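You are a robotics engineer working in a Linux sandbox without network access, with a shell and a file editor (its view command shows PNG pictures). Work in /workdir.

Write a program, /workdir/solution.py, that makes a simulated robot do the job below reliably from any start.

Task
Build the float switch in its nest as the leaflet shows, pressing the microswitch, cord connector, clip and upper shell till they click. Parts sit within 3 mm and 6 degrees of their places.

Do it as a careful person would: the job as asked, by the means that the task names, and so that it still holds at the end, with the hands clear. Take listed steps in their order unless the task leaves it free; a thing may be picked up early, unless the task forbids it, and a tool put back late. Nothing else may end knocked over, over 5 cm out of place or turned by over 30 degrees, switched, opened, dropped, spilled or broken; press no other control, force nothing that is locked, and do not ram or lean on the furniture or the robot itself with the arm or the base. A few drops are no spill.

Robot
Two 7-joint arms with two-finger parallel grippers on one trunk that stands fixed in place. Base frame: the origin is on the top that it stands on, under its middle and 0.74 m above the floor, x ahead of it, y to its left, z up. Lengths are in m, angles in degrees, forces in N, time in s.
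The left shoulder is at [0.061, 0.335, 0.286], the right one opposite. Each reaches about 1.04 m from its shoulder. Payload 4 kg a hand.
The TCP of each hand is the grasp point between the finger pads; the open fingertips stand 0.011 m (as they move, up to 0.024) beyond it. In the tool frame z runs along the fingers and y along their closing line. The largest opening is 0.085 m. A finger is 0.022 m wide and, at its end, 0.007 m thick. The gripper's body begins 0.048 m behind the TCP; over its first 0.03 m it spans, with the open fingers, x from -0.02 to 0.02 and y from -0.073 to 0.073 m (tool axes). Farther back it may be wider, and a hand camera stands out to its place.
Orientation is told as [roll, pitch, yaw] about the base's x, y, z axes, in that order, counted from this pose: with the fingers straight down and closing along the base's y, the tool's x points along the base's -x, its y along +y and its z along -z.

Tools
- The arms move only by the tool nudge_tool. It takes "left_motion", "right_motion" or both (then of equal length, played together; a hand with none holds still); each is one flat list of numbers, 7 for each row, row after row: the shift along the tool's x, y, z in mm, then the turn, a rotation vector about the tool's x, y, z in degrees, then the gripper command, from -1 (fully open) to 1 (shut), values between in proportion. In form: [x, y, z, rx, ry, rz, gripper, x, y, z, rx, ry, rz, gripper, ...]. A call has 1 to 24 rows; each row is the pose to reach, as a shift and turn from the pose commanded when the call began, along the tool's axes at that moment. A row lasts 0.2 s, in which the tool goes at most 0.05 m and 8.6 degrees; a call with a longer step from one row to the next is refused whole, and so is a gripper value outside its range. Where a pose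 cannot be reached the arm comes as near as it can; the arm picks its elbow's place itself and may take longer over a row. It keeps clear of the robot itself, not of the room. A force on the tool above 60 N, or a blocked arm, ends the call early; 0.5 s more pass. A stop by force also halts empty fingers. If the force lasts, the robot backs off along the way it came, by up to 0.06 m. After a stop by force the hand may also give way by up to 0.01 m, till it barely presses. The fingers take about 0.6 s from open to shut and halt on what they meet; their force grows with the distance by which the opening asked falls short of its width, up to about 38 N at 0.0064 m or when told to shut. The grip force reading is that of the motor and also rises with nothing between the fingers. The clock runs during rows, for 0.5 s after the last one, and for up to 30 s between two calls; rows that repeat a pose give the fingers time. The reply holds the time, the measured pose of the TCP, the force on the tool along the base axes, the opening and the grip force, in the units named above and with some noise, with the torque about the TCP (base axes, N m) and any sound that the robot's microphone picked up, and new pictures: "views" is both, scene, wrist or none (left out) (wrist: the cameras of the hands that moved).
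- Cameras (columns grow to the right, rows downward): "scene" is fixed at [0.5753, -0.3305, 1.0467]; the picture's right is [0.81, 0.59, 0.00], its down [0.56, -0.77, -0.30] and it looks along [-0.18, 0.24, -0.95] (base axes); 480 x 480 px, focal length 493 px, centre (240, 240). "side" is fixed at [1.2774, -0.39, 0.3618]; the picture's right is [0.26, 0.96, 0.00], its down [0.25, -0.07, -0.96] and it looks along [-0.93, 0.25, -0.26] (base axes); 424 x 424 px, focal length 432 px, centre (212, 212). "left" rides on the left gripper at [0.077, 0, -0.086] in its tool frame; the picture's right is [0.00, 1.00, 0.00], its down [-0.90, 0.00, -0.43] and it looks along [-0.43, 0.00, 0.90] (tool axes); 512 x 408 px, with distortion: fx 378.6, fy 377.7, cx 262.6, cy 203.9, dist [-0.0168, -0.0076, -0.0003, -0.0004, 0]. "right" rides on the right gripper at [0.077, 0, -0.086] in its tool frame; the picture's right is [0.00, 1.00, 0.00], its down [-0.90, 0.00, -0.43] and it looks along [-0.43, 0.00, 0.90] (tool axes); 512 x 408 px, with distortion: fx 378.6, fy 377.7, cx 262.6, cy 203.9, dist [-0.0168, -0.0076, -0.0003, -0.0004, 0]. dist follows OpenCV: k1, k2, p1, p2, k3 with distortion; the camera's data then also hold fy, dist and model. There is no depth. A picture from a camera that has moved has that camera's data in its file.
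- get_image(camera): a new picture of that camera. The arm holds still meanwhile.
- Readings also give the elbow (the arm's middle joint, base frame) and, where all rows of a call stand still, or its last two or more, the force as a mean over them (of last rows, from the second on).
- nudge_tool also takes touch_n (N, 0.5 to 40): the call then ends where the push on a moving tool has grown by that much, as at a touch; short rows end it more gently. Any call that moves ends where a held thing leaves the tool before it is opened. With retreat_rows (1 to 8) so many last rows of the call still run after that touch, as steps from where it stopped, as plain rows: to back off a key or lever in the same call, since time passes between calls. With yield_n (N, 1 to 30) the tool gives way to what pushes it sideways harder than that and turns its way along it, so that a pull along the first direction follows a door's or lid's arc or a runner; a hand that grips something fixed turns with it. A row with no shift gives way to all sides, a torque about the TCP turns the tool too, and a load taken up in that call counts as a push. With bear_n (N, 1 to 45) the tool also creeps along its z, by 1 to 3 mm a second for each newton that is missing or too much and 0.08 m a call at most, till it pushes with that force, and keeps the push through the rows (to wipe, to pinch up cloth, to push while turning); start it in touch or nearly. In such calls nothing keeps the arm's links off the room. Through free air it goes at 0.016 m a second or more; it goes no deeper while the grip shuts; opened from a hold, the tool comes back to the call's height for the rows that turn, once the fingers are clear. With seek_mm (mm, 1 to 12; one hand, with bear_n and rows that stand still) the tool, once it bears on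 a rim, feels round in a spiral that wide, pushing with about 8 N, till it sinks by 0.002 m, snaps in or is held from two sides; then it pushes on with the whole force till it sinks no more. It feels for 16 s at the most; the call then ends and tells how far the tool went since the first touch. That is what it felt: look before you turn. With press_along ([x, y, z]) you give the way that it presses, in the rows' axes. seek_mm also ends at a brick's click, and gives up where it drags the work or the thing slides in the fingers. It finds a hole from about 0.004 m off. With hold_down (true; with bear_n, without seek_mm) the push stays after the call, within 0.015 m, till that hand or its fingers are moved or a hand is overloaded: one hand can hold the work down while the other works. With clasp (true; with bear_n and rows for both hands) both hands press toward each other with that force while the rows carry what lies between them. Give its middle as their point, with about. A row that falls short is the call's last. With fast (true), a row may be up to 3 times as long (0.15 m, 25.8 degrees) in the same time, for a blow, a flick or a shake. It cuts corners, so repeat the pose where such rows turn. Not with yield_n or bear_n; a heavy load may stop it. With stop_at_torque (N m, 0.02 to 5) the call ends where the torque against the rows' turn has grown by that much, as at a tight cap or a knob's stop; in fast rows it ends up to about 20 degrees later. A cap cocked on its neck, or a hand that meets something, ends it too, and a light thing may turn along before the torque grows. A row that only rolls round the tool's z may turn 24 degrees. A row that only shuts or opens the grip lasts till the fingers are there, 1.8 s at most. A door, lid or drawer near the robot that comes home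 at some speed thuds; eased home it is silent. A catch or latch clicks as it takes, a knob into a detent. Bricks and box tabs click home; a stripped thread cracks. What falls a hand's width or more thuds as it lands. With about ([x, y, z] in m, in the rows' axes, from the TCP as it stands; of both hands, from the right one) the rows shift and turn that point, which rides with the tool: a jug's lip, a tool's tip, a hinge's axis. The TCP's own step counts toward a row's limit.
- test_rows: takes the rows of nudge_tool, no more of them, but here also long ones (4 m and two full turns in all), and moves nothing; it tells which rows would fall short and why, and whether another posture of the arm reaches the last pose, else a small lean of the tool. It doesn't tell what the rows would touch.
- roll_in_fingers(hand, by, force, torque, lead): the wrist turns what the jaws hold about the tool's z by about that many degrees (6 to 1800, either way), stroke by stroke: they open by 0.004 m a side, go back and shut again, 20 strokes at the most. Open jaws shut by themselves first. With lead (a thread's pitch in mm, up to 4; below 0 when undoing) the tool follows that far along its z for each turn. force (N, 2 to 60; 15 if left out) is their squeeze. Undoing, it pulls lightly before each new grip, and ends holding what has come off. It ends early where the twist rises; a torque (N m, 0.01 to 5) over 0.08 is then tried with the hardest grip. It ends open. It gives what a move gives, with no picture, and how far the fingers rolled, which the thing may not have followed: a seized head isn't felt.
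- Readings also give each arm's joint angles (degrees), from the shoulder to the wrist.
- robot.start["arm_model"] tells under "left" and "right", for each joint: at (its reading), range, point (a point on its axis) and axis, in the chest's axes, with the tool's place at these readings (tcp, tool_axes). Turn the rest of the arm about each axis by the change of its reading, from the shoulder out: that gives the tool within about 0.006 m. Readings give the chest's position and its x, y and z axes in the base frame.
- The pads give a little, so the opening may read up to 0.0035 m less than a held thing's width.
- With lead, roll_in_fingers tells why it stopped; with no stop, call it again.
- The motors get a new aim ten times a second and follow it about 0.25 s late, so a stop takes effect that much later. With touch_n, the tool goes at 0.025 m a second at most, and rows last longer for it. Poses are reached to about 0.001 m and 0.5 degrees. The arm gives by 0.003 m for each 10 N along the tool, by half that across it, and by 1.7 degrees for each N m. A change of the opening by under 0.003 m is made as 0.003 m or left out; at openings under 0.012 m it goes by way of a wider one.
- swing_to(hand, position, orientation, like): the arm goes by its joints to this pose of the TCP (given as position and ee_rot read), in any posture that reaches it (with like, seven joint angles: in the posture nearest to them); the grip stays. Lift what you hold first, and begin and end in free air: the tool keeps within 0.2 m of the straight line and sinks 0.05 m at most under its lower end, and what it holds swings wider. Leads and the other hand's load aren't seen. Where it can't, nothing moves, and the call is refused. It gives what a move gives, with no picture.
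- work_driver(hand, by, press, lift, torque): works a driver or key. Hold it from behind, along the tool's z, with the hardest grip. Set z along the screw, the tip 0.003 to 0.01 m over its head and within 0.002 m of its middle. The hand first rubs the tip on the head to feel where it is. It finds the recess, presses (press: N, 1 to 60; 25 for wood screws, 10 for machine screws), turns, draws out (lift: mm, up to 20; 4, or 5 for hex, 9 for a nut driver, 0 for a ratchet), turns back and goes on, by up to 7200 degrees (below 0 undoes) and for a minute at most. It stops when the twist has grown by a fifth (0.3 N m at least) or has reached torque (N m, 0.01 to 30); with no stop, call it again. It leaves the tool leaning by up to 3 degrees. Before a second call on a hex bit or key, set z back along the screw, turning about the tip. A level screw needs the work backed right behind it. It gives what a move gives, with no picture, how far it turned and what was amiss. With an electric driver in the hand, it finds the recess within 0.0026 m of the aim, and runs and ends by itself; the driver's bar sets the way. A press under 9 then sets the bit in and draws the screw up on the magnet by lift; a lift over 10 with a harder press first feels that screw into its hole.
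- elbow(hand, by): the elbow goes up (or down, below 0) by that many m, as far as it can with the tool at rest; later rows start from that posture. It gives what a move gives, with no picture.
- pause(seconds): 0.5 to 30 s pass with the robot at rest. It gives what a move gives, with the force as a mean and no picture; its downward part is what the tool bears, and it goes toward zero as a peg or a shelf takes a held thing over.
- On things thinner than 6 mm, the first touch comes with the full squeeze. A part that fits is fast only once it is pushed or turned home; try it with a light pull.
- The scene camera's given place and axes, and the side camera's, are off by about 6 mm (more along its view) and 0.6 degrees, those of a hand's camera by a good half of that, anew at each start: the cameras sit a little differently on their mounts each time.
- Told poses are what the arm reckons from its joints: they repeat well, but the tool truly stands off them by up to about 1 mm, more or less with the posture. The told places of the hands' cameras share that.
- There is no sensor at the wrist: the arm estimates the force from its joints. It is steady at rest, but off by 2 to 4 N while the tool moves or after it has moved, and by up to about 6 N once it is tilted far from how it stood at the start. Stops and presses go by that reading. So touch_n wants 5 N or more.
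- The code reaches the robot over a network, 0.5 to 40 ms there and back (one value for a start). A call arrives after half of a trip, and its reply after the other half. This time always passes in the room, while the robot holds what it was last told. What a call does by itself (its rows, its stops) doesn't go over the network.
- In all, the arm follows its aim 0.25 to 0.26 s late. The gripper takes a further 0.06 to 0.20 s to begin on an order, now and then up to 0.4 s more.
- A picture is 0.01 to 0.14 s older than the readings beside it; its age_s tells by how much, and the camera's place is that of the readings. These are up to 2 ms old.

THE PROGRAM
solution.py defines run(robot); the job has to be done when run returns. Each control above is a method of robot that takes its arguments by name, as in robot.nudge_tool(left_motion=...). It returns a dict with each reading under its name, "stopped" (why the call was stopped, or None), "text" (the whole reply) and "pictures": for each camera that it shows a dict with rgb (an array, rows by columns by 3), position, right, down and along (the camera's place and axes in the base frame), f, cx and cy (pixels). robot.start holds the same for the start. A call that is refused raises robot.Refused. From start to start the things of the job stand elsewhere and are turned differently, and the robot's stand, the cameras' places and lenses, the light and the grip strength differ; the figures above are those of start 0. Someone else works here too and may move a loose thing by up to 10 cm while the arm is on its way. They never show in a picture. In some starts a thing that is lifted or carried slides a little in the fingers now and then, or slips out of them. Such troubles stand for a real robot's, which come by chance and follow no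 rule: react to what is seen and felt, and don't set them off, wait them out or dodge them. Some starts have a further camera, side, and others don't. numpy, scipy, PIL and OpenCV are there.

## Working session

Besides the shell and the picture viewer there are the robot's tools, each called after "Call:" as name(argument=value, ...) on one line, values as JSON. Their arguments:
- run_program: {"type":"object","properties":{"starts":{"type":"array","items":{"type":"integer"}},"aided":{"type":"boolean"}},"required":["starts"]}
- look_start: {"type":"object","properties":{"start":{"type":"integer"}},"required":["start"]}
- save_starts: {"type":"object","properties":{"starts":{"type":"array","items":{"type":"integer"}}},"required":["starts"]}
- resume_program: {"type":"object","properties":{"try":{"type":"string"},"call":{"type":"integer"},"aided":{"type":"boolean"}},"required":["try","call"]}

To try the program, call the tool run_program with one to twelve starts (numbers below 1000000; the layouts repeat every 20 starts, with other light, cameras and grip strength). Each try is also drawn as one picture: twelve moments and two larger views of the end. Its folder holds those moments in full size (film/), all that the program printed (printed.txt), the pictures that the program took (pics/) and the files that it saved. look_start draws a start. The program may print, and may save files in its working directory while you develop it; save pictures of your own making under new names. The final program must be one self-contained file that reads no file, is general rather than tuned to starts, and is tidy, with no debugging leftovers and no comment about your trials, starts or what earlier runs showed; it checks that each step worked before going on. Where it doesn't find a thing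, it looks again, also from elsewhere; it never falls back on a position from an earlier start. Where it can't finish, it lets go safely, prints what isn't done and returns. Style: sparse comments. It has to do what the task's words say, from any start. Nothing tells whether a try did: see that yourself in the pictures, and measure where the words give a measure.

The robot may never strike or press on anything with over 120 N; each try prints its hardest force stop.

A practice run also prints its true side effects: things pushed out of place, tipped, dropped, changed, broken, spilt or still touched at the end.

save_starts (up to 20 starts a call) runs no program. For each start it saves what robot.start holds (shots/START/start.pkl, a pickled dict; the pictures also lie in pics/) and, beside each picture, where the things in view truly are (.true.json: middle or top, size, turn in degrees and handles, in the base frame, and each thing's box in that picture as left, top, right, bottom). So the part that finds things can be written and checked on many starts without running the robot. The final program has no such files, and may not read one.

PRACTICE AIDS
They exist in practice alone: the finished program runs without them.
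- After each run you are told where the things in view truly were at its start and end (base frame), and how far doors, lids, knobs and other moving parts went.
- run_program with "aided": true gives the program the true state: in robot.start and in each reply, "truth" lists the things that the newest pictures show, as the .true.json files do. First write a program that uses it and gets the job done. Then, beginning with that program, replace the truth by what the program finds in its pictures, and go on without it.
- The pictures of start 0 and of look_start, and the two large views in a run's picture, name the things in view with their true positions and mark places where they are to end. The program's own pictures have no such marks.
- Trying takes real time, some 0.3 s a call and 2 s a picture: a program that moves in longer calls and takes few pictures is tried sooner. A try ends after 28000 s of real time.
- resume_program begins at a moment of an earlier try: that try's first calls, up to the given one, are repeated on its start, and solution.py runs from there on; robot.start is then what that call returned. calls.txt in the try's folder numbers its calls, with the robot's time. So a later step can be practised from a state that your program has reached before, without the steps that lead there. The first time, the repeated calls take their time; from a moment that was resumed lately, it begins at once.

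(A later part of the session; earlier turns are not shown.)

```bash
cd /workdir && wc -l src/*.py tools/dbg.py && cat runs/009_start0/printed.txt | cut -c1-220 | head -300
```

```text
   79 src/10_head.py
  124 src/20_mesh.py
  133 src/25_parts.py
  188 src/30_view.py
   90 src/35_chart.py
  302 src/40_arm.py
  195 src/50_cell.py
  247 src/60_build.py
   46 tools/dbg.py
 1404 total
nest [ 0.45  -0.095] 0.0 0.87 leaflet [0.418 0.165] -4.0 0.838
mount right [-0.9176 -3.351  -3.5779] [-0.0822  0.25   -0.0122] 0.748
mount right [-0.8883 -3.2598 -3.3553] [-0.0496  0.2455  0.0117] 0.752
mount right [-0.7953 -3.2028 -3.1952] [-0.0201  0.2084  0.0429] 0.764
mount right [-0.9041 -3.5099 -3.9906] [-0.0751  0.2429 -0.02  ] 0.786
nest [ 0.4531 -0.0998 -0.0002] -0.045 0.736
spot lower shell [0.142  0.0698 0.    ]
spot microswitch [ 0.2765 -0.1736  0.    ]
spot cord connector [0.4206 0.0463 0.    ]
spot ball cage [ 0.2525 -0.0386  0.    ]
spot striker [ 0.4041 -0.216   0.    ]
spot steel ball [ 0.4998 -0.202   0.    ]
spot clip [ 0.7207 -0.0275  0.    ]
spot upper shell [ 0.5127 -0.3478  0.    ]
===== lower shell 18.9 15
recognise lower shell 0.79 (149.4 67.4 0.0 | -0.0 0.0 -81.1)
grasp (0, 0) True [('right', np.float64(1.45)), ('left', np.float64(4.19)), ('right', np.float64(1.6)), ('left', np.float64(1.76))]
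track (149.7 67.4 -0.7 | -0.0 0.0 -81.2) 0.814
track (149.7 67.3 -0.8 | -0.0 0.1 -81.2) 0.741
gripped (149.7 67.5 -0.6 | -0.0 0.3 -81.5) 0.67 width 0.052 in hand (0.6 -0.1 0.7 | -0.2 0.4 -0.3)
in hand (-0.2 -0.0 0.2 | -0.1 0.2 -0.0) 0.679 0.052
in hand (-0.2 -0.1 0.1 | -0.3 -0.1 -0.1) 0.665 0.052
nest moved (-0.3 0.3 -0.0 | 0.0 -0.0 -0.0) 0.758
in hand (-0.4 -0.1 0.2 | -0.3 0.1 -0.1) 0.661 0.052
nest moved (0.2 -0.2 -0.1 | 0.0 -0.0 0.0) 0.772
hover error (-0.2 0.3 8.3 | -0.2 0.2 0.2)
   [nudge_tool t=50.0] stopped in row 14 (right hand): the force on the tool changed by as much as was asked; the commanded pose now lies on the row's line, as far along as the tool got
down (-0.4 0.5 0.0 | -0.2 0.1 0.2) [-0.6  0.3  0.2]
in hand (-0.5 -0.1 0.4 | 0.0 -0.1 -0.0) 0.686 0.052
bear 10 [-0.3  1.  10.3] [-0.46 -0.01 -0.07] [-0.1271 -0.0797 -1.    ] (0.2 0.6 -0.0 | 0.0 -0.1 0.1)
nest moved (-0.0 0.1 0.1 | 0.0 -0.1 -0.0) 0.843
built lower shell (-0.6 0.4 0.3 | -0.1 0.2 0.1) 0.813 TRUE c(-1.0 -0.4 9.1) yaw 0 tilt 0 z [0.008, 0.025]
===== microswitch 54.4 38
recognise microswitch 0.808 (278.7 -170.0 -0.1 | -0.0 -0.0 154.2)
grasp (0, 0) True [('right', np.float64(2.09)), ('left', np.float64(2.41)), ('right', np.float64(0.87)), ('left', np.float64(1.83))]
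track (279.1 -170.2 -0.1 | -0.0 -0.0 154.2) 0.814
track (279.1 -170.1 -0.1 | -0.0 -0.0 154.2) 0.748
gripped (279.1 -169.7 -0.1 | 0.1 -0.0 154.2) 0.676 width 0.028 in hand (0.1 -0.0 0.2 | 0.0 0.3 0.1)
in hand (-0.7 -0.0 -1.5 | -0.0 -1.3 0.1) 0.801 0.028
in hand (-1.0 -0.0 -1.8 | -0.0 -1.8 -0.1) 0.758 0.028
nest moved (-0.1 -0.2 -0.3 | 0.0 -0.0 0.0) 0.817
base moved (0.5 0.0 -0.0 | -0.0 -0.0 -0.0) 0.708
in hand (-0.8 0.0 -1.4 | -0.0 0.8 -0.2) 0.718 0.028
nest moved (0.0 -0.2 0.5 | -0.0 -0.0 -0.1) 0.816
base moved (0.2 -0.0 -0.1 | 0.0 -0.0 0.0) 0.702
hover error (-0.2 0.0 9.8 | -0.1 0.1 0.1)
   [nudge_tool t=80.4] stopped in row 15 (right hand): the force on the tool changed by as much as was asked; the commanded pose now lies on the row's line, as far along as the tool got
down (-0.2 0.1 1.1 | -0.1 0.0 0.1) [-0.1  0.5  0.2]
in hand (-0.7 0.0 -1.2 | -0.0 0.6 -0.0) 0.722 0.028
bear 10 [-2.5 -0.4 10.6] [-0.01 -0.18 -0.05] [-0.1312 -0.0728 -1.    ] (0.2 0.3 0.9 | 0.0 -0.2 0.1)
nest moved (0.1 -0.0 -0.3 | 0.0 -0.0 0.1) 0.815
built microswitch (23.9 0.6 12.0 | 0.1 -0.3 0.2) 0.807 TRUE c(22.0 0.9 17.3) yaw 0 tilt 0 z [0.019, 0.03]
built lower shell (0.3 0.4 0.3 | -0.2 0.0 0.0) 0.766 TRUE c(-1.0 -0.1 9.3) yaw 0 tilt 0 z [0.008, 0.025]
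   [nudge_tool t=90.4] stopped in row 14 (right hand): the force on the tool changed by as much as was asked; the commanded pose now lies on the row's line, as far along as the tool got
bear 12 [-4.3 -2.4 13.4] [ 0.2  -0.04 -0.12] [-0.1313 -0.0725 -1.    ] (1.0 -0.6 1.2 | -0.0 0.4 0.0)
   [nudge_tool t=93.8] heard: snap
bear 20 [-5.3 -2.9 21.7] [-0.03  0.12 -0.2 ] [-0.1313 -0.0725 -1.    ] (0.8 -0.2 2.3 | -0.0 0.4 -0.0)
nest moved (0.2 0.0 0.1 | 0.0 -0.0 -0.0) 0.828
built microswitch (24.0 0.3 11.3 | 0.1 -0.1 0.3) 0.793 TRUE c(21.8 -0.1 15.2) yaw 0 tilt 0 z [0.018, 0.029]
built lower shell (0.3 0.4 0.3 | -0.0 0.1 0.1) 0.773 TRUE c(-1.2 -0.1 9.2) yaw 0 tilt 0 z [0.008, 0.025]
===== cord connector 96.2 70
recognise cord connector 0.519 (424.6 47.3 -0.0 | -0.0 -0.0 -91.7)
grasp (0, 0) True [('right', np.float64(1.0)), ('left', np.float64(3.79)), ('right', np.float64(1.01)), ('left', np.float64(2.06))]
track (424.3 47.1 -0.0 | -0.0 -0.0 -90.7) 0.725
track (424.1 47.0 -0.2 | -0.0 0.0 -90.9) 0.804
gripped (425.0 46.7 -0.2 | 0.1 -0.1 -90.3) 0.697 width 0.016 in hand (0.1 0.1 -0.6 | -0.0 0.1 0.4)
in hand (0.1 0.0 -0.0 | 0.0 0.4 0.2) 0.801 0.016
in hand (0.4 -0.1 -0.3 | 0.0 -1.5 -0.2) 0.655 0.016
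nest moved (-0.0 -0.0 -0.2 | 0.0 -0.0 -0.0) 0.948
base moved (-0.1 -0.1 0.0 | -0.0 0.0 -0.1) 0.809
in hand (-0.4 -0.1 0.5 | 0.0 -0.8 -0.3) 0.671 0.016
nest moved (-0.0 0.3 -0.1 | 0.0 -0.0 -0.0) 0.976
base moved (-0.0 0.0 0.1 | -0.0 -0.0 -0.0) 0.793
hover error (-0.2 0.0 18.6 | 0.1 0.0 -0.1)
   [nudge_tool t=124.4] stopped in row 19 (right hand): the force on the tool changed by as much as was asked; the commanded pose now lies on the row's line, as far along as the tool got
down (0.4 -0.3 1.5 | 0.1 -0.0 -0.0) [-0.3  1.3  1. ]
in hand (-0.8 -0.0 0.9 | 0.0 -0.4 -0.0) 0.622 0.016
bear 10 [0.2 1.5 8.1] [-0.53 -0.26  0.04] [-0.1338 -0.0678 -1.    ] (0.8 -0.0 1.4 | 0.2 -0.2 -0.0)
nest moved (0.1 -0.3 0.1 | 0.0 -0.0 0.0) 0.972
built cord connector (56.4 0.4 7.5 | -0.0 -0.4 -0.2) 0.762 TRUE c(56.8 -0.1 15.4) yaw 0 tilt 0 z [0.015, 0.031]
built microswitch (23.1 0.4 11.9 | -0.0 1.0 0.5) 0.45 TRUE c(21.8 -0.1 15.4) yaw 0 tilt 0 z [0.018, 0.029]
built lower shell (-0.1 0.3 0.6 | -0.4 0.0 0.1) 0.831 TRUE c(-1.2 -0.1 9.4) yaw 0 tilt 0 z [0.008, 0.025]
bear 12 [-2.5  0.7 12. ] [-0.2  -0.34  0.02] [-0.133  -0.0694 -1.    ] (-0.1 0.8 0.7 | -0.1 -0.1 -0.1)
bear 20 [-4.8 -0.8 21.1] [-0.22 -0.21  0.02] [-0.133  -0.0694 -1.    ] (-0.4 0.9 0.8 | -0.1 -0.1 -0.0)
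   [nudge_tool t=139.4] heard: snap
bear 28 [-4.7 -2.  29.2] [-0.28  0.15 -0.02] [-0.133  -0.0694 -1.    ] (0.2 0.4 1.9 | -0.1 -0.1 -0.0)
nest moved (0.1 -0.1 0.0 | 0.0 -0.0 -0.0) 0.966
built cord connector (55.7 -0.1 7.7 | 0.3 -1.7 -0.5) 0.729 TRUE c(56.7 0.0 14.3) yaw -1 tilt 0 z [0.014, 0.03]
built microswitch (23.8 -0.2 11.9 | 0.1 0.0 -0.2) 0.272 TRUE c(20.7 -0.0 15.3) yaw 0 tilt 0 z [0.018, 0.029]
built lower shell (-0.6 -0.3 0.4 | -0.1 0.2 0.1) 0.819 TRUE c(-1.3 -0.0 9.3) yaw 0 tilt 0 z [0.008, 0.025]
===== ball cage 141.9 103
recognise ball cage 0.735 (260.2 -37.2 -0.3 | -0.0 -0.0 13.2)
grasp (0, 0) True [('right', np.float64(0.2)), ('left', np.float64(0.88)), ('right', np.float64(0.94)), ('left', np.float64(1.62))]
track (259.8 -37.1 -0.2 | -0.0 -0.0 13.2) 0.704
track (260.1 -37.2 -0.2 | -0.0 -0.0 13.2) 0.668
gripped (259.7 -37.1 -0.3 | 0.0 0.1 13.3) 0.671 width 0.027 in hand (-0.3 0.0 0.2 | -0.0 -0.2 -0.1)
in hand (0.1 0.0 -0.2 | 0.0 0.0 0.0) 0.687 0.027
in hand (0.0 0.0 -0.1 | 0.1 0.0 0.0) 0.661 0.027
nest moved (-0.1 0.1 0.2 | 0.0 -0.0 -0.0) 0.813
base moved (-0.5 -0.4 -0.0 | 0.0 -0.0 0.1) 0.639
in hand (0.0 -0.0 -0.0 | 0.0 0.0 0.0) 0.691 0.027
nest moved (-0.2 0.2 -0.2 | 0.0 -0.0 -0.0) 0.844
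base moved (-0.3 -0.1 -0.0 | 0.0 0.0 0.1) 0.807
hover error (0.7 -0.3 22.3 | -0.1 0.0 -0.1)
   [nudge_tool t=163.1] stopped in row 22 (right hand): the force on the tool changed by as much as was asked; the commanded pose now lies on the row's line, as far along as the tool got
down (0.2 0.4 0.2 | -0.1 -0.1 -0.1) [1.1 0.7 1.3]
in hand (0.2 0.0 -0.1 | 0.0 -0.3 0.1) 0.712 0.027
bear 10 [-0.5  0.4  8.3] [-0.24  0.13 -0.05] [-0.1278 -0.0786 -1.    ] (0.8 0.8 0.1 | -0.0 -0.1 -0.1)
nest moved (-0.0 0.3 0.3 | 0.0 -0.0 0.0) 0.846
built ball cage (-18.1 0.3 4.6 | 0.1 0.1 0.1) 0.774 TRUE c(-18.0 -0.6 12.1) yaw 0 tilt 0 z [0.012, 0.028]
built cord connector (55.3 -0.1 6.8 | 0.3 -0.3 -0.9) 0.837 TRUE c(57.0 -0.5 14.1) yaw -1 tilt 0 z [0.014, 0.03]
built microswitch (24.0 -0.0 12.0 | 0.2 -0.6 0.1) 0.334 TRUE c(22.0 -0.6 15.1) yaw 0 tilt 0 z [0.018, 0.029]
===== striker 167.5 127
recognise striker 0.792 (405.2 -215.0 -0.1 | 0.0 0.0 -113.5)
grasp (0, 0) True [('right', np.float64(1.07)), ('left', np.float64(3.3)), ('right', np.float64(1.97)), ('left', np.float64(1.64))]
track (405.4 -215.2 -0.1 | 0.0 0.0 -114.1) 0.823
track (405.5 -214.7 -0.2 | 0.0 -0.0 -114.1) 0.802
gripped (405.7 -215.2 -0.2 | -0.1 -0.2 -114.5) 0.741 width 0.018 in hand (0.4 -0.0 -0.1 | 0.0 -0.3 -0.6)
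in hand (0.4 -0.0 -0.5 | -0.0 -0.6 -0.0) 0.756 0.018
in hand (-0.2 -0.1 0.1 | 0.1 -0.0 0.1) 0.811 0.018
nest moved (0.0 -0.3 -0.1 | 0.0 -0.0 0.0) 0.91
base moved (0.1 0.0 0.0 | 0.0 -0.0 -0.0) 0.784
in hand (0.2 -0.0 -0.2 | 0.0 -0.7 -0.3) 0.786 0.018
nest moved (0.1 0.1 -0.1 | 0.0 -0.0 0.0) 0.909
base moved (0.0 -0.0 0.0 | 0.0 -0.0 -0.0) 0.753
hover error (-0.6 0.1 20.4 | 0.0 0.2 -0.2)
down (0.3 0.0 0.2 | 0.0 0.1 -0.3) [-1.1 -1.2  5.7]
in hand (0.2 -0.1 -0.1 | 0.0 -0.7 -0.1) 0.671 0.018
bear 10 [-0.9 -1.4 12. ] [-0.06  0.26 -0.12] [-0.1293 -0.0761 -1.    ] (0.3 0.1 0.3 | 0.0 -0.1 -0.2)
nest moved (0.1 -0.0 -0.1 | 0.0 -0.0 -0.0) 0.908
built striker (3.7 0.2 7.2 | -0.8 -0.3 -0.4) 0.84 TRUE c(3.8 -0.4 17.4) yaw 0 tilt 0 z [0.015, 0.035]
built ball cage (-18.1 0.4 4.6 | 0.2 0.1 0.2) 0.807 TRUE c(-18.2 -0.4 12.4) yaw 0 tilt 0 z [0.012, 0.028]
built cord connector (55.4 -0.2 6.9 | 0.2 -0.8 -0.8) 0.831 TRUE c(56.8 -0.4 14.4) yaw -1 tilt 0 z [0.014, 0.03]
===== steel ball 200.1 150
recognise steel ball 0.405 (501.0 -200.2 -0.0 | 0.0 -0.0 0.7)
grasp (0, 0) True [('right', np.float64(0.09)), ('left', np.float64(1.78)), ('right', np.float64(0.97)), ('left', np.float64(2.39)), ('right', np.float64(2.22)), ('left', np.float64(1.78))]
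track (501.3 -199.8 -0.1 | -0.0 0.0 -0.9) 0.496
track (501.3 -199.7 -0.1 | -0.0 -0.0 -1.1) 0.382
gripped (501.4 -199.4 -0.1 | -0.1 0.1 0.6) 0.387 width 0.019 in hand (-0.0 0.1 0.1 | -0.0 -0.2 0.1)
in hand (-0.1 -0.1 -1.0 | -0.1 3.6 -0.3) 0.514 0.019
in hand (-0.6 -0.1 0.0 | -0.0 2.5 -0.0) 0.495 0.019
nest moved (0.0 -0.1 0.1 | 0.0 -0.0 -0.1) 0.835
base moved (-0.2 0.1 0.0 | 0.0 -0.0 0.2) 0.767
in hand (-0.3 -0.1 -0.7 | 0.0 3.0 -0.0) 0.481 0.019
nest moved (-0.3 0.2 -0.0 | 0.0 -0.0 0.0) 0.843
base moved (0.0 -0.0 -0.0 | -0.0 0.0 0.0) 0.744
hover error (-0.2 0.2 23.2 | -0.1 0.1 -0.2)
down (-0.1 0.1 7.6 | -0.1 0.0 -0.2) [ 1.  -0.2  1.5]
in hand (-0.6 -0.1 -0.5 | 0.0 4.0 -0.0) 0.521 0.019
nest moved (0.1 -0.1 0.0 | 0.0 -0.0 -0.0) 0.816
built steel ball (-21.3 0.4 6.8 | -0.7 -0.2 0.1) 0.74 TRUE c(-21.0 -0.4 17.3) yaw -27 tilt 0 z [0.015, 0.034]
built striker (3.9 0.1 7.3 | -1.0 -0.7 -0.7) 0.85 TRUE c(4.0 -0.4 17.3) yaw 0 tilt 0 z [0.015, 0.035]
built ball cage (-18.3 0.4 4.8 | 0.2 0.3 0.2) 0.806 TRUE c(-18.0 -0.4 12.3) yaw 0 tilt 0 z [0.012, 0.028]
===== clip 221.1 172
recognise clip 0.692 (720.5 -30.0 -0.1 | -0.0 -0.0 28.5)
grasp (-8, 0) False [('right', np.float64(2.35)), ('right', np.float64(0.53))]
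track (720.5 -30.0 -0.1 | -0.0 0.0 28.3) 0.823
track (720.7 -29.9 -0.4 | -0.0 -0.0 28.2) 0.847
gripped (720.7 -30.4 -0.4 | -0.1 0.0 28.2) 0.778 width 0.033 in hand (0.3 -0.1 0.1 | -0.0 -0.0 0.1)
in hand (-0.2 0.0 -0.2 | -0.0 0.2 0.0) 0.735 0.033
set down at (638.0 -39.8 0.0 | 0.0 0.0 -0.1)
recognise clip 0.818 (638.0 -39.7 -0.1 | -0.0 -0.0 0.0)
grasp (0, 0) True [('right', np.float64(1.16)), ('left', np.float64(2.87)), ('right', np.float64(0.26)), ('left', np.float64(3.36))]
track (638.1 -39.8 -0.2 | -0.0 0.0 0.0) 0.839
track (637.9 -39.9 -0.5 | -0.0 -0.0 0.0) 0.851
gripped (638.1 -39.8 -0.4 | -0.0 0.1 -0.1) 0.782 width 0.033 in hand (0.1 -0.1 -0.1 | -0.1 -0.1 0.0)
in hand (-0.1 0.0 -0.2 | -0.0 0.2 0.0) 0.744 0.033
in hand (0.1 0.0 0.1 | -0.0 -0.0 0.0) 0.74 0.033
nest moved (-0.3 -0.1 -0.1 | 0.0 -0.0 0.0) 0.937
base moved (0.3 -0.0 -0.0 | -0.0 0.0 -0.0) 0.689
in hand (0.1 0.0 0.1 | -0.0 -0.1 0.0) 0.771 0.033
nest moved (-0.1 -0.2 -0.0 | 0.0 -0.0 -0.0) 0.92
base moved (0.1 -0.0 0.0 | 0.0 0.0 0.0) 0.52
hover error (-0.3 0.1 16.7 | -0.0 0.1 -0.3)
   [nudge_tool t=266.4] stopped in row 17 (right hand): the force on the tool changed by as much as was asked; the commanded pose now lies on the row's line, as far along as the tool got
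down (0.1 0.5 3.8 | 0.0 0.1 -0.3) [-0.6  0.2  1. ]
in hand (0.2 0.0 0.2 | -0.0 -0.2 -0.0) 0.757 0.033
bear 10 [-1.  -0.8 10.4] [-0.02 -0.12  0.02] [-0.1277 -0.0787 -1.    ] (0.6 0.7 3.6 | 0.1 -0.1 -0.3)
nest moved (0.2 0.1 -0.2 | 0.0 -0.0 0.0) 0.914
built clip (-17.0 0.8 17.3 | 0.1 -0.5 -0.1) 0.832 TRUE c(-16.8 0.7 25.6) yaw 0 tilt 0 z [0.025, 0.041]
built steel ball (-21.3 0.4 6.8 | -0.7 -0.2 0.1) 0.0 TRUE c(-20.8 0.7 17.6) yaw -26 tilt 1 z [0.015, 0.034]
built striker (4.1 0.2 7.2 | -1.3 -0.1 -0.4) 0.615 TRUE c(4.2 0.7 17.6) yaw 0 tilt 0 z [0.015, 0.035]
bear 12 [-1.  -0.5 11.6] [-0.21 -0.03  0.14] [-0.1277 -0.0786 -1.    ] (0.4 -0.5 1.3 | 0.2 0.1 -0.5)
bear 20 [-3.2 -1.8 19.9] [-0.24  0.02  0.11] [-0.1277 -0.0786 -1.    ] (0.5 -0.4 1.6 | 0.2 0.1 -0.5)
   [nudge_tool t=281.4] heard: snap
bear 28 [-4.8 -2.8 28.6] [-0.16  0.19 -0.08] [-0.1277 -0.0786 -1.    ] (0.5 -0.5 2.3 | 0.3 0.3 -0.5)
nest moved (-0.1 -0.1 0.4 | 0.0 -0.0 -0.0) 0.925
built clip (-17.8 -0.1 16.5 | 0.1 -0.8 0.2) 0.819 TRUE c(-18.6 -0.2 24.3) yaw 0 tilt 0 z [0.024, 0.04]
built steel ball (-21.3 0.4 6.8 | -0.7 -0.2 0.1) 0.0 TRUE c(-21.6 -0.2 17.3) yaw -26 tilt 3 z [0.014, 0.035]
built striker (3.4 -0.2 7.5 | -0.5 -0.6 -0.7) 0.686 TRUE c(3.4 -0.1 17.3) yaw 0 tilt 0 z [0.015, 0.035]
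===== upper shell 283.8 219
recognise upper shell 0.606 (513.6 -352.0 -0.2 | 0.0 -0.0 -64.2)
grasp (0, 0) True [('right', np.float64(0.95)), ('right', np.float64(0.28))]
track (513.8 -351.7 -0.2 | 0.0 -0.0 -64.1) 0.935
track (513.7 -351.5 -0.5 | 0.0 -0.0 -64.0) 0.922
gripped (513.8 -351.5 -0.4 | 0.2 0.1 -63.9) 0.849 width 0.057 in hand (-0.0 0.1 0.3 | 0.2 -0.0 0.1)
in hand (-0.1 -0.1 -0.3 | -0.1 0.2 0.1) 0.865 0.057
in hand (0.0 -0.1 -0.2 | -0.2 0.4 0.1) 0.839 0.057
nest moved (0.2 0.2 -0.1 | 0.0 -0.0 -0.0) 0.96
base moved (-0.0 0.0 0.0 | 0.0 -0.0 0.0) 0.0
in hand (0.0 -0.2 -0.2 | -0.2 0.5 0.0) 0.863 0.057
nest moved (-0.0 -0.2 0.1 | 0.0 -0.0 -0.0) 0.951
base moved (0.0 0.0 0.0 | 0.0 0.0 -0.0) 0.0
hover error (-0.0 -0.0 25.8 | 0.2 0.3 -0.2)
   [nudge_tool t=306.6] stopped in row 19 (right hand): the force on the tool changed by as much as was asked; the commanded pose now lies on the row's line, as far along as the tool got
down (-0.2 0.3 3.8 | 0.2 0.2 -0.1) [0.4 0.6 0.2]
in hand (0.7 -0.2 1.2 | -0.2 -3.3 0.1) 0.734 0.057
bear 10 [-0.7  0.8  8.8] [-0.22 -0.28  0.01] [-0.1272 -0.0795 -1.    ] (0.4 0.5 2.9 | 0.4 -0.2 -0.2)
nest moved (0.3 0.1 0.0 | 0.0 -0.0 0.0) 0.955
built upper shell (-0.1 0.2 12.5 | 2.1 0.4 0.9) 0.563 TRUE c(-2.0 -1.3 29.3) yaw 0 tilt 6 z [0.017, 0.056]
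built clip (-17.8 -0.1 16.5 | 0.1 -0.8 0.2) 0.0 TRUE c(-18.0 -0.3 24.3) yaw 1 tilt 0 z [0.024, 0.04]
built steel ball (-21.3 0.4 6.8 | -0.7 -0.2 0.1) 0.0 TRUE c(-22.0 -0.3 16.3) yaw -26 tilt 3 z [0.014, 0.035]
   [nudge_tool t=316.9] stopped in row 11 (right hand): the force on the tool changed by as much as was asked; the commanded pose now lies on the row's line, as far along as the tool got
bear 12 [-3.2 -0.1 12.7] [-0.11 -0.18  0.03] [-0.1295 -0.0757 -1.    ] (0.0 -0.6 -2.4 | 0.2 0.2 -0.0)
bear 20 [-5.   0.4 19.9] [-0.18 -0.3   0.12] [-0.1295 -0.0757 -1.    ] (-0.2 -0.7 -2.2 | 0.3 0.5 -0.0)
bear 28 [-5.6 -1.  29.1] [-0.31 -0.29  0.18] [-0.1295 -0.0757 -1.    ] (-0.5 -1.0 -2.0 | 0.3 1.0 -0.0)
bear 36 [-6.5 -1.6 36.6] [-0.35 -0.36  0.14] [-0.1295 -0.0757 -1.    ] (-0.8 -1.4 -1.8 | 0.3 1.3 0.1)
bear 45 [-9.2 -3.7 46.6] [-0.37 -0.2   0.11] [-0.1295 -0.0757 -1.    ] (-0.9 -1.6 -1.7 | 0.3 1.5 0.1)
bear 45 [-10.2  -3.6  47.4] [-0.39 -0.4   0.04] [-0.1295 -0.0757 -1.    ] (-0.9 -1.7 -1.7 | 0.3 1.5 0.1)
nest moved (-0.4 0.2 -0.1 | 0.0 -0.0 0.0) 0.929
built upper shell (0.4 -0.9 14.1 | -0.3 -0.5 1.5) 0.395 TRUE c(-2.6 -2.4 29.4) yaw 1 tilt 6 z [0.017, 0.056]
built clip (-17.8 -0.1 16.5 | 0.1 -0.8 0.2) 0.0 TRUE c(-18.6 -1.5 24.4) yaw 0 tilt 0 z [0.024, 0.04]
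built steel ball (-21.3 0.4 6.8 | -0.7 -0.2 0.1) 0.0 TRUE c(-22.6 -1.5 16.4) yaw -26 tilt 4 z [0.014, 0.035]
END sim time 335.1 calls 257 real 297
```

```bash
cd /workdir && cat src/10_head.py src/20_mesh.py src/25_parts.py
```

```text
"""Builds the float switch in its nest, in the leaflet's order.

Parts are found by colour, measured by fitting edge models to the hand cameras'
pictures, measured again in the fingers, set in and, where they snap, pressed
till the microphone reports the click.
"""
import collections
import functools
import itertools
import math

import cv2
import numpy as np
from scipy import ndimage
from scipy.spatial import ConvexHull
from scipy.spatial.transform import Rotation

MM = 0.001
UP = np.array([0.0, 0.0, 1.0])


class Trouble(Exception):
    """A step went wrong in a way that another attempt may mend."""


# ---------------------------------------------------------------- geometry

def frame(R=np.eye(3), p=(0, 0, 0)):
    T = np.eye(4)
    T[:3, :3], T[:3, 3] = R, p
    return T


def shift(x=0.0, y=0.0, z=0.0):
    return frame(p=(x, y, z))


def turn(x=0.0, y=0.0, z=0.0):
    return frame(Rotation.from_euler('xyz', [x, y, z], degrees=True).as_matrix())


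def inv(T):
    return frame(T[:3, :3].T, -T[:3, :3].T @ T[:3, 3])


def apply(T, pts):
    return np.asarray(pts) @ T[:3, :3].T + T[:3, 3]


def twist(v):
    return frame(Rotation.from_rotvec(v[3:]).as_matrix(), v[:3])


def rotvec(T):
    return Rotation.from_matrix(T[:3, :3]).as_rotvec(degrees=True)


def heading(T):
    return math.degrees(math.atan2(T[1, 0], T[0, 0]))


def lean(T):
    return math.degrees(math.acos(np.clip(T[2, 2], -1, 1)))


def upright(T, z=0.0):
    return shift(T[0, 3], T[1, 3], z) @ turn(z=heading(T))


def wrap(a):
    return (a + 180) % 360 - 180


def unit(v):
    return v / np.maximum(np.linalg.norm(v, axis=-1, keepdims=True), 1e-12)


DOWN = frame(np.diag([-1.0, 1.0, -1.0]))

# ---------------------------------------------------------------- shapes (mm)

def loft(rings, closed=False):
    """Vertices and faces of a solid through rings of points that run anticlockwise."""
    rings = np.asarray(rings, float)
    m, n = rings.shape[:2]
    faces = [[k * n + i, k * n + (i + 1) % n, (k + 1) % m * n + (i + 1) % n, (k + 1) % m * n + i]
             for k in range(m if closed else m - 1) for i in range(n)]
    if not closed:
        faces += [list(range(n))[::-1], list(range((m - 1) * n, m * n))]
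    return rings.reshape(-1, 3), faces


def level(outline, z):
    return np.c_[outline, np.full(len(outline), z)]


def oblong(x0, x1, y0, y1):
    return np.array([(x0, y0), (x1, y0), (x1, y1), (x0, y1)], float)


def box(x0, x1, y0, y1, z0, z1):
    outline = oblong(x0, x1, *sorted((y0, y1)))
    return loft([level(outline, z0), level(outline, z1)])


def circle(x, y, r, n=16):
    a = np.arange(n) * 2 * np.pi / n
    return np.c_[x + r * np.cos(a), y + r * np.sin(a)]


def rounded_box(x0, x1, y0, y1, z0, z1, r):
    a = np.radians(np.arange(4) * 30)
    corners = oblong(x0 + r, x1 - r, y0 + r, y1 - r)

    def outline(s):
        return np.vstack([c + s * np.c_[np.cos(a + (k + 2) * np.pi / 2), np.sin(a + (k + 2) * np.pi / 2)]
                          for k, c in enumerate(corners)])
    return loft([level(outline(max(r * np.sin(t), 0.01)), z0 + r - r * np.cos(t)) for t in a]
                + [level(outline(max(r * np.cos(t), 0.01)), z1 - r + r * np.sin(t)) for t in a])


def egg(shape, grow=0.0, notch=0.0):
    """Outline round two circles, from the narrow end; with a notch it is left open there."""
    xa, ra, xb, rb = shape
    flank = math.acos((ra - rb) / (xb - xa))
    ra, rb = ra + grow, rb + grow
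    small = np.linspace(math.asin(notch / rb) if notch else flank / 15, flank, 8)
    large = np.linspace(flank, 2 * np.pi - flank, 25)
    upper = np.c_[xb + rb * np.cos(small), rb * np.sin(small)]
    return np.vstack([upper, np.c_[xa + ra * np.cos(large), ra * np.sin(large)], upper[::-1] * [1, -1]])


def wall(shape, profile, notch=0.0):
    """A profile of (outward offset, height) swept along an egg."""
    rings = np.array([level(egg(shape, g, notch), z) for g, z in profile])
    return loft(rings.transpose(1, 0, 2)[:, ::-1], closed=not notch)


class Model:
    """The faces and edges of some solids."""

    def __init__(self, solids):
        vertices, triangles, edges, normals = [], [], [], []
        for v, faces in solids:
            first, sides = sum(map(len, vertices)), {}
            vertices.append(v * MM)
            for f in faces:
                normal = unit(np.cross(v[f], np.roll(v[f], -1, axis=0)).sum(0))
                triangles += [(first + f[0], first + a, first + b) for a, b in zip(f[1:], f[2:])]
                for a, b in zip(f, f[1:] + f[:1]):
                    sides.setdefault((first + min(a, b), first + max(a, b)), []).append(normal)
            edges += list(sides)
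            normals += list(sides.values())
        self.vertices, self.triangles = np.vstack(vertices), np.array(triangles)
        self.edges, self.normals = np.array(edges), np.array(normals)
        self.sharp = (self.normals[:, 0] * self.normals[:, 1]).sum(1) < 0.8
        self.low, self.high = self.vertices.min(0), self.vertices.max(0)
        self.middle = (self.low + self.high) / 2

    def faces(self, T):
        return apply(T, self.vertices)[self.triangles]

    def outline(self, eye, spacing):
        """Points along the creases and outlines that face the eye, and their directions."""
        a, b = self.vertices[self.edges.T]
        front = np.einsum('eki,ei->ek', self.normals, eye - a) > 0
        live = np.flatnonzero((front[:, 0] != front[:, 1]) | (self.sharp & front.all(1)))
        seen = np.linalg.norm(np.cross(b - a, unit(eye - a))[live], axis=1)
        counts = np.round(seen / spacing + 0.1).astype(int)
        index = np.repeat(live, counts)
        share = np.concatenate([(np.arange(n) + 0.5) / n for n in counts] + [[]])
        return a[index] + share[:, None] * (b - a)[index], unit(b - a)[index]


class MirrorBall(Model):
    """A polished ball shows its outline and, more clearly, the horizon that it mirrors."""

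    def __init__(self, radius):
        self.radius = radius * MM
        super().__init__([loft([level(circle(0, 0, radius * math.sin(a), 12), radius * (1 - math.cos(a)))
                                for a in np.linspace(0.1, np.pi - 0.1, 9)])])

    def outline(self, eye, spacing):
        sight = unit(eye - self.middle)
        side = unit(np.cross(sight, [0.1, 1, 0]))
        ring = circle(0, 0, 1, max(12, int(5 * self.radius / spacing)))
        curves = [ring @ [side, np.cross(sight, side)], unit(sight + level(ring, -0.03))]
        along = [unit(np.roll(c, -1, axis=0) - np.roll(c, 1, axis=0)) for c in curves]
        return self.middle + self.radius * np.vstack(curves), np.vstack(along)


def hidden(eye, pts, faces, slack=0.0004):
    """Which points have a face between them and the eye."""
    a, b, c = (faces - eye).transpose(1, 0, 2)
    normal = np.cross(b - a, c - a)
    offset = (normal * a).sum(1)
    near = offset < 0
    a, b, c, normal, offset = (x[near] for x in (a, b, c, normal, offset))
    reach = np.linalg.norm(pts - eye, axis=1)
    rays = (pts - eye) / reach[:, None]
    inside = (rays @ np.cross(a, b).T < 0) & (rays @ np.cross(b, c).T < 0) & (rays @ np.cross(c, a).T < 0)
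    return (inside & ((rays @ normal.T) * (reach - slack)[:, None] < offset)).any(1)

# ---------------------------------------------------------------- the job's things (mm)
# Each stands on z = 0 with +x toward the cord's end of the float.

SHELL = (-24.85, 26.35, 32.95, 17.9)
SIDES = (-1, 1)


def nest_solids():
    return [box(-79.6, 89.6, -49.7, 49.7, 0.2, 7.2), box(58, 70.7, -7.7, 7.7, 7.8, 13.5),
            wall(SHELL, [(0.7, 7.8), (6.15, 7.8), (6.15, 12.7), (2.15, 12.7), (0.7, 10.8)])]


def lower_shell_solids():
    solids = [wall(SHELL, [(-3, 0), (0, 0), (0, 13.8), (-3, 13.8)], notch=5),
              loft([level(egg(SHELL, -0.5), 0.1), level(egg(SHELL, -0.5), 3.9)]),
              box(15.2, 31, -12.85, 12.85, 3.9, 9.9), box(-44.4, -41.3, -8, 8, 3.9, 8.9)]
    for s in SIDES:
        solids += [box(-32.9, -6.9, s * 14, s * 17, 3.9, 8.9), box(5.7, 8.6, s * 5, s * 13, 3.9, 8.9),
                   loft([level(circle(26, s * 9.5, r, 12), z) for r, z in ((1.35, 9.9), (1.35, 15.3), (0.5, 17))])]
    return solids


def switch_solids():
    solids = [box(-7.85, 7.85, -13.85, 13.85, 0, 10.3), box(-10.4, -7.85, -2.9, 2.9, 2.7, 7.4)]
    for s in SIDES:
        solids += [box(7.85, 12, s * 2.7, s * 7.3, 4, 4.8),
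                   loft([level(circle(3, s * 9.45, 1.95, 10), z) for z in (9.3, 10.32)])]
    return solids


def connector_solids():
    return [rounded_box(-1.5, 15, -8, 8, 0, 16, 1.5), box(-11.5, -1, -4.15, 4.15, 0, 16),
            box(-13.85, -11.5, -6.4, 6.4, 0, 16)]


def cage_solids():
    def flared(outline):
        return loft([level(outline(flare), z) for flare, z in ((0, 2.3), (0, 14.3), (1.1, 16))])
    solids = [box(-23, 23, -13.5, 13.5, 0, 2.3), flared(lambda f: oblong(-23, -19.5 - f, -11.1, 11.1))]
    for s in SIDES:
        solids += [flared(lambda f: oblong(-23, 23, *sorted((s * (10 + f), s * 13.5)))),
                   flared(lambda f: oblong(19.4, 23, *sorted((s * (3.6 + f), s * 10))))]
    return solids


def striker_solids():
    return [box(-7.35, -2.55, -9.1, 9.1, 0.2, 19.7), box(-2.55, 7.8, -2.95, 2.95, 0.2, 19.7)]


def clip_solids():
    solids = [box(-22.9, 22.9, -13.35, 13.35, 13.1, 15.6)]
    for s in SIDES:
        solids += [box(-12, 12, s * 13.9, s * 16.7, 0, 16), box(-22.9, 22.9, s * 10.4, s * 13.35, 4.5, 13.1),
                   box(23.35, 26, s * 4.4, s * 10, 0, 16), box(-26, -23.35, s * 4.4, s * 10, 0, 16)]
    return solids


def upper_shell_solids():
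    shape = (-25, 28.85, 32.55, 20.4)
    dome = [level(egg(shape, 5.1 * (math.cos(a) - 1)), 20 + 8.1 * math.sin(a)) for a in np.radians(range(0, 91, 15))]
    return [wall(shape, [(-2, 0), (0, 0), (0, 13.3), (-2, 13.3)], notch=4.8), loft([level(egg(shape), 13.3)] + dome)]


class Part:
    """A part: how it looks, how it is held and where it belongs.

    place is its x and z in the lower shell, grip the x of the fingertips and their usual and greatest height,
    colour its mean over a disc of radius core, press the x at which a part that snaps is pushed home.
    """

    def __init__(self, name, model, place, grip, width, colour, core, press=None, turns=(0,)):
        self.name, self.model, self.turns = name, model, turns
        self.place = shift(place[0] * MM, 0, place[1] * MM)
        self.grip_x, self.grip_z, self.grip_limit = np.multiply(grip, MM)
        self.width, self.core, self.colour = width * MM, core * MM, np.array(colour)
        self.press = None if press is None else np.array([press * MM, 0, model.high[2]])
        self.radius = np.linalg.norm(model.vertices[:, :2], axis=1).max()
        self.round = isinstance(model, MirrorBall)
        self.pose = self.spot = None

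    def mismatch(self, colour):
        strength = np.linalg.norm(self.colour[1:])
        slack = np.array([0.09 + 0.25 * strength, 0.015 + 0.22 * strength, 0.015 + 0.22 * strength])
        return (((colour - self.colour) / slack) ** 2).sum(-1)


def leaflet_parts():
    """The parts in the leaflet's order."""
    return [
        Part('lower shell', Model(lower_shell_solids()), (0, 0), (-24, 6.5, 10), 52, (-0.3, -0.5, 0.66), 17),
        Part('microswitch', Model(switch_solids()), (23, 10), (0, 5, 6.5), 28, (-0.42, 0.11, 0.07), 9, press=1),
        Part('cord connector', Model(connector_solids()), (56.1, 6), (5, 4, 11), 16, (-0.18, 0.05, 0.12), 7, press=-6),
        Part('ball cage', Model(cage_solids()), (-17.9, 4.2), (0, 10.8, 12), 27, (0.2, 0.08, 0.04), 14),
        Part('striker', Model(striker_solids()), (3.8, 6.6), (-5, 14.5, 15.5), 18, (-0.25, -0.6, -0.32), 5),
        Part('steel ball', MirrorBall(9.5), (-21, 6.6), (0, 7, 8.3), 19, (0.25, 0.07, 0.08), 5, turns=range(0, 180, 20)),
        Part('clip', Model(clip_solids()), (-17.9, 13), (0, 5, 11), 33, (0.1, 0.27, -1.15), 12, press=0, turns=(0, 180)),
        Part('upper shell', Model(upper_shell_solids()), (0, 9.5), (-24, 6, 15), 57, (-0.05, 1.0, 0.03), 17, press=0)]


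# ---------------------------------------------------------------- the gripper (mm, tool frame)

CAMERA = shift(0.0768, 0, -0.0861) @ turn(y=-25.49) @ turn(z=90)


def tip_reach(width):
    """How far the fingertips stand beyond the TCP at an opening (m)."""
    return math.sqrt(0.05715 ** 2 - (width / 2 - 0.0056) ** 2) - 0.03255


def pad_model(width):
    half, tip = width / 2 / MM, tip_reach(width) / MM
    a = np.radians(range(0, 91, 30))
    side = np.vstack([[(11, tip - 37.5)], np.c_[6 + 5 * np.cos(a), tip - 5 + 5 * np.sin(a)]])
    outline = np.vstack([side, side[::-1] * [-1, 1]])
    return Model([loft([np.insert(outline, 1, y, axis=1) for y in sorted((s * (half + y0), s * (half + y1)))[::-1]])
                  for s in SIDES for y0, y1 in ((0, 1.55), (1.55, 6.6))])


def finger_model(width):
    """Blocks that cover the fingers, to tell what they hide."""
    half, tip = width / 2 / MM, tip_reach(width) / MM
    return Model([box(-x, x, s * half, s * (half + y), tip - z0, tip - z1) for s in SIDES
                  for x, y, z0, z1 in ((11, 6.6, 38, 0), (8, 15, 45, 6), (14, 42, 75, 39))])


def finger_points(width):
    """Points on the leading faces of the fingers."""
    half, tip = width / 2, tip_reach(width)
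    return np.array([(x * MM, s * (half + y * MM), tip - z * MM) for s in SIDES
                     for xs, ys, z in ((11, (0, 6.6), 0), (8, (11, 15), 7), (14, (20, 31, 42), 39))
                     for x in np.linspace(-xs, xs, 5) for y in ys])
```

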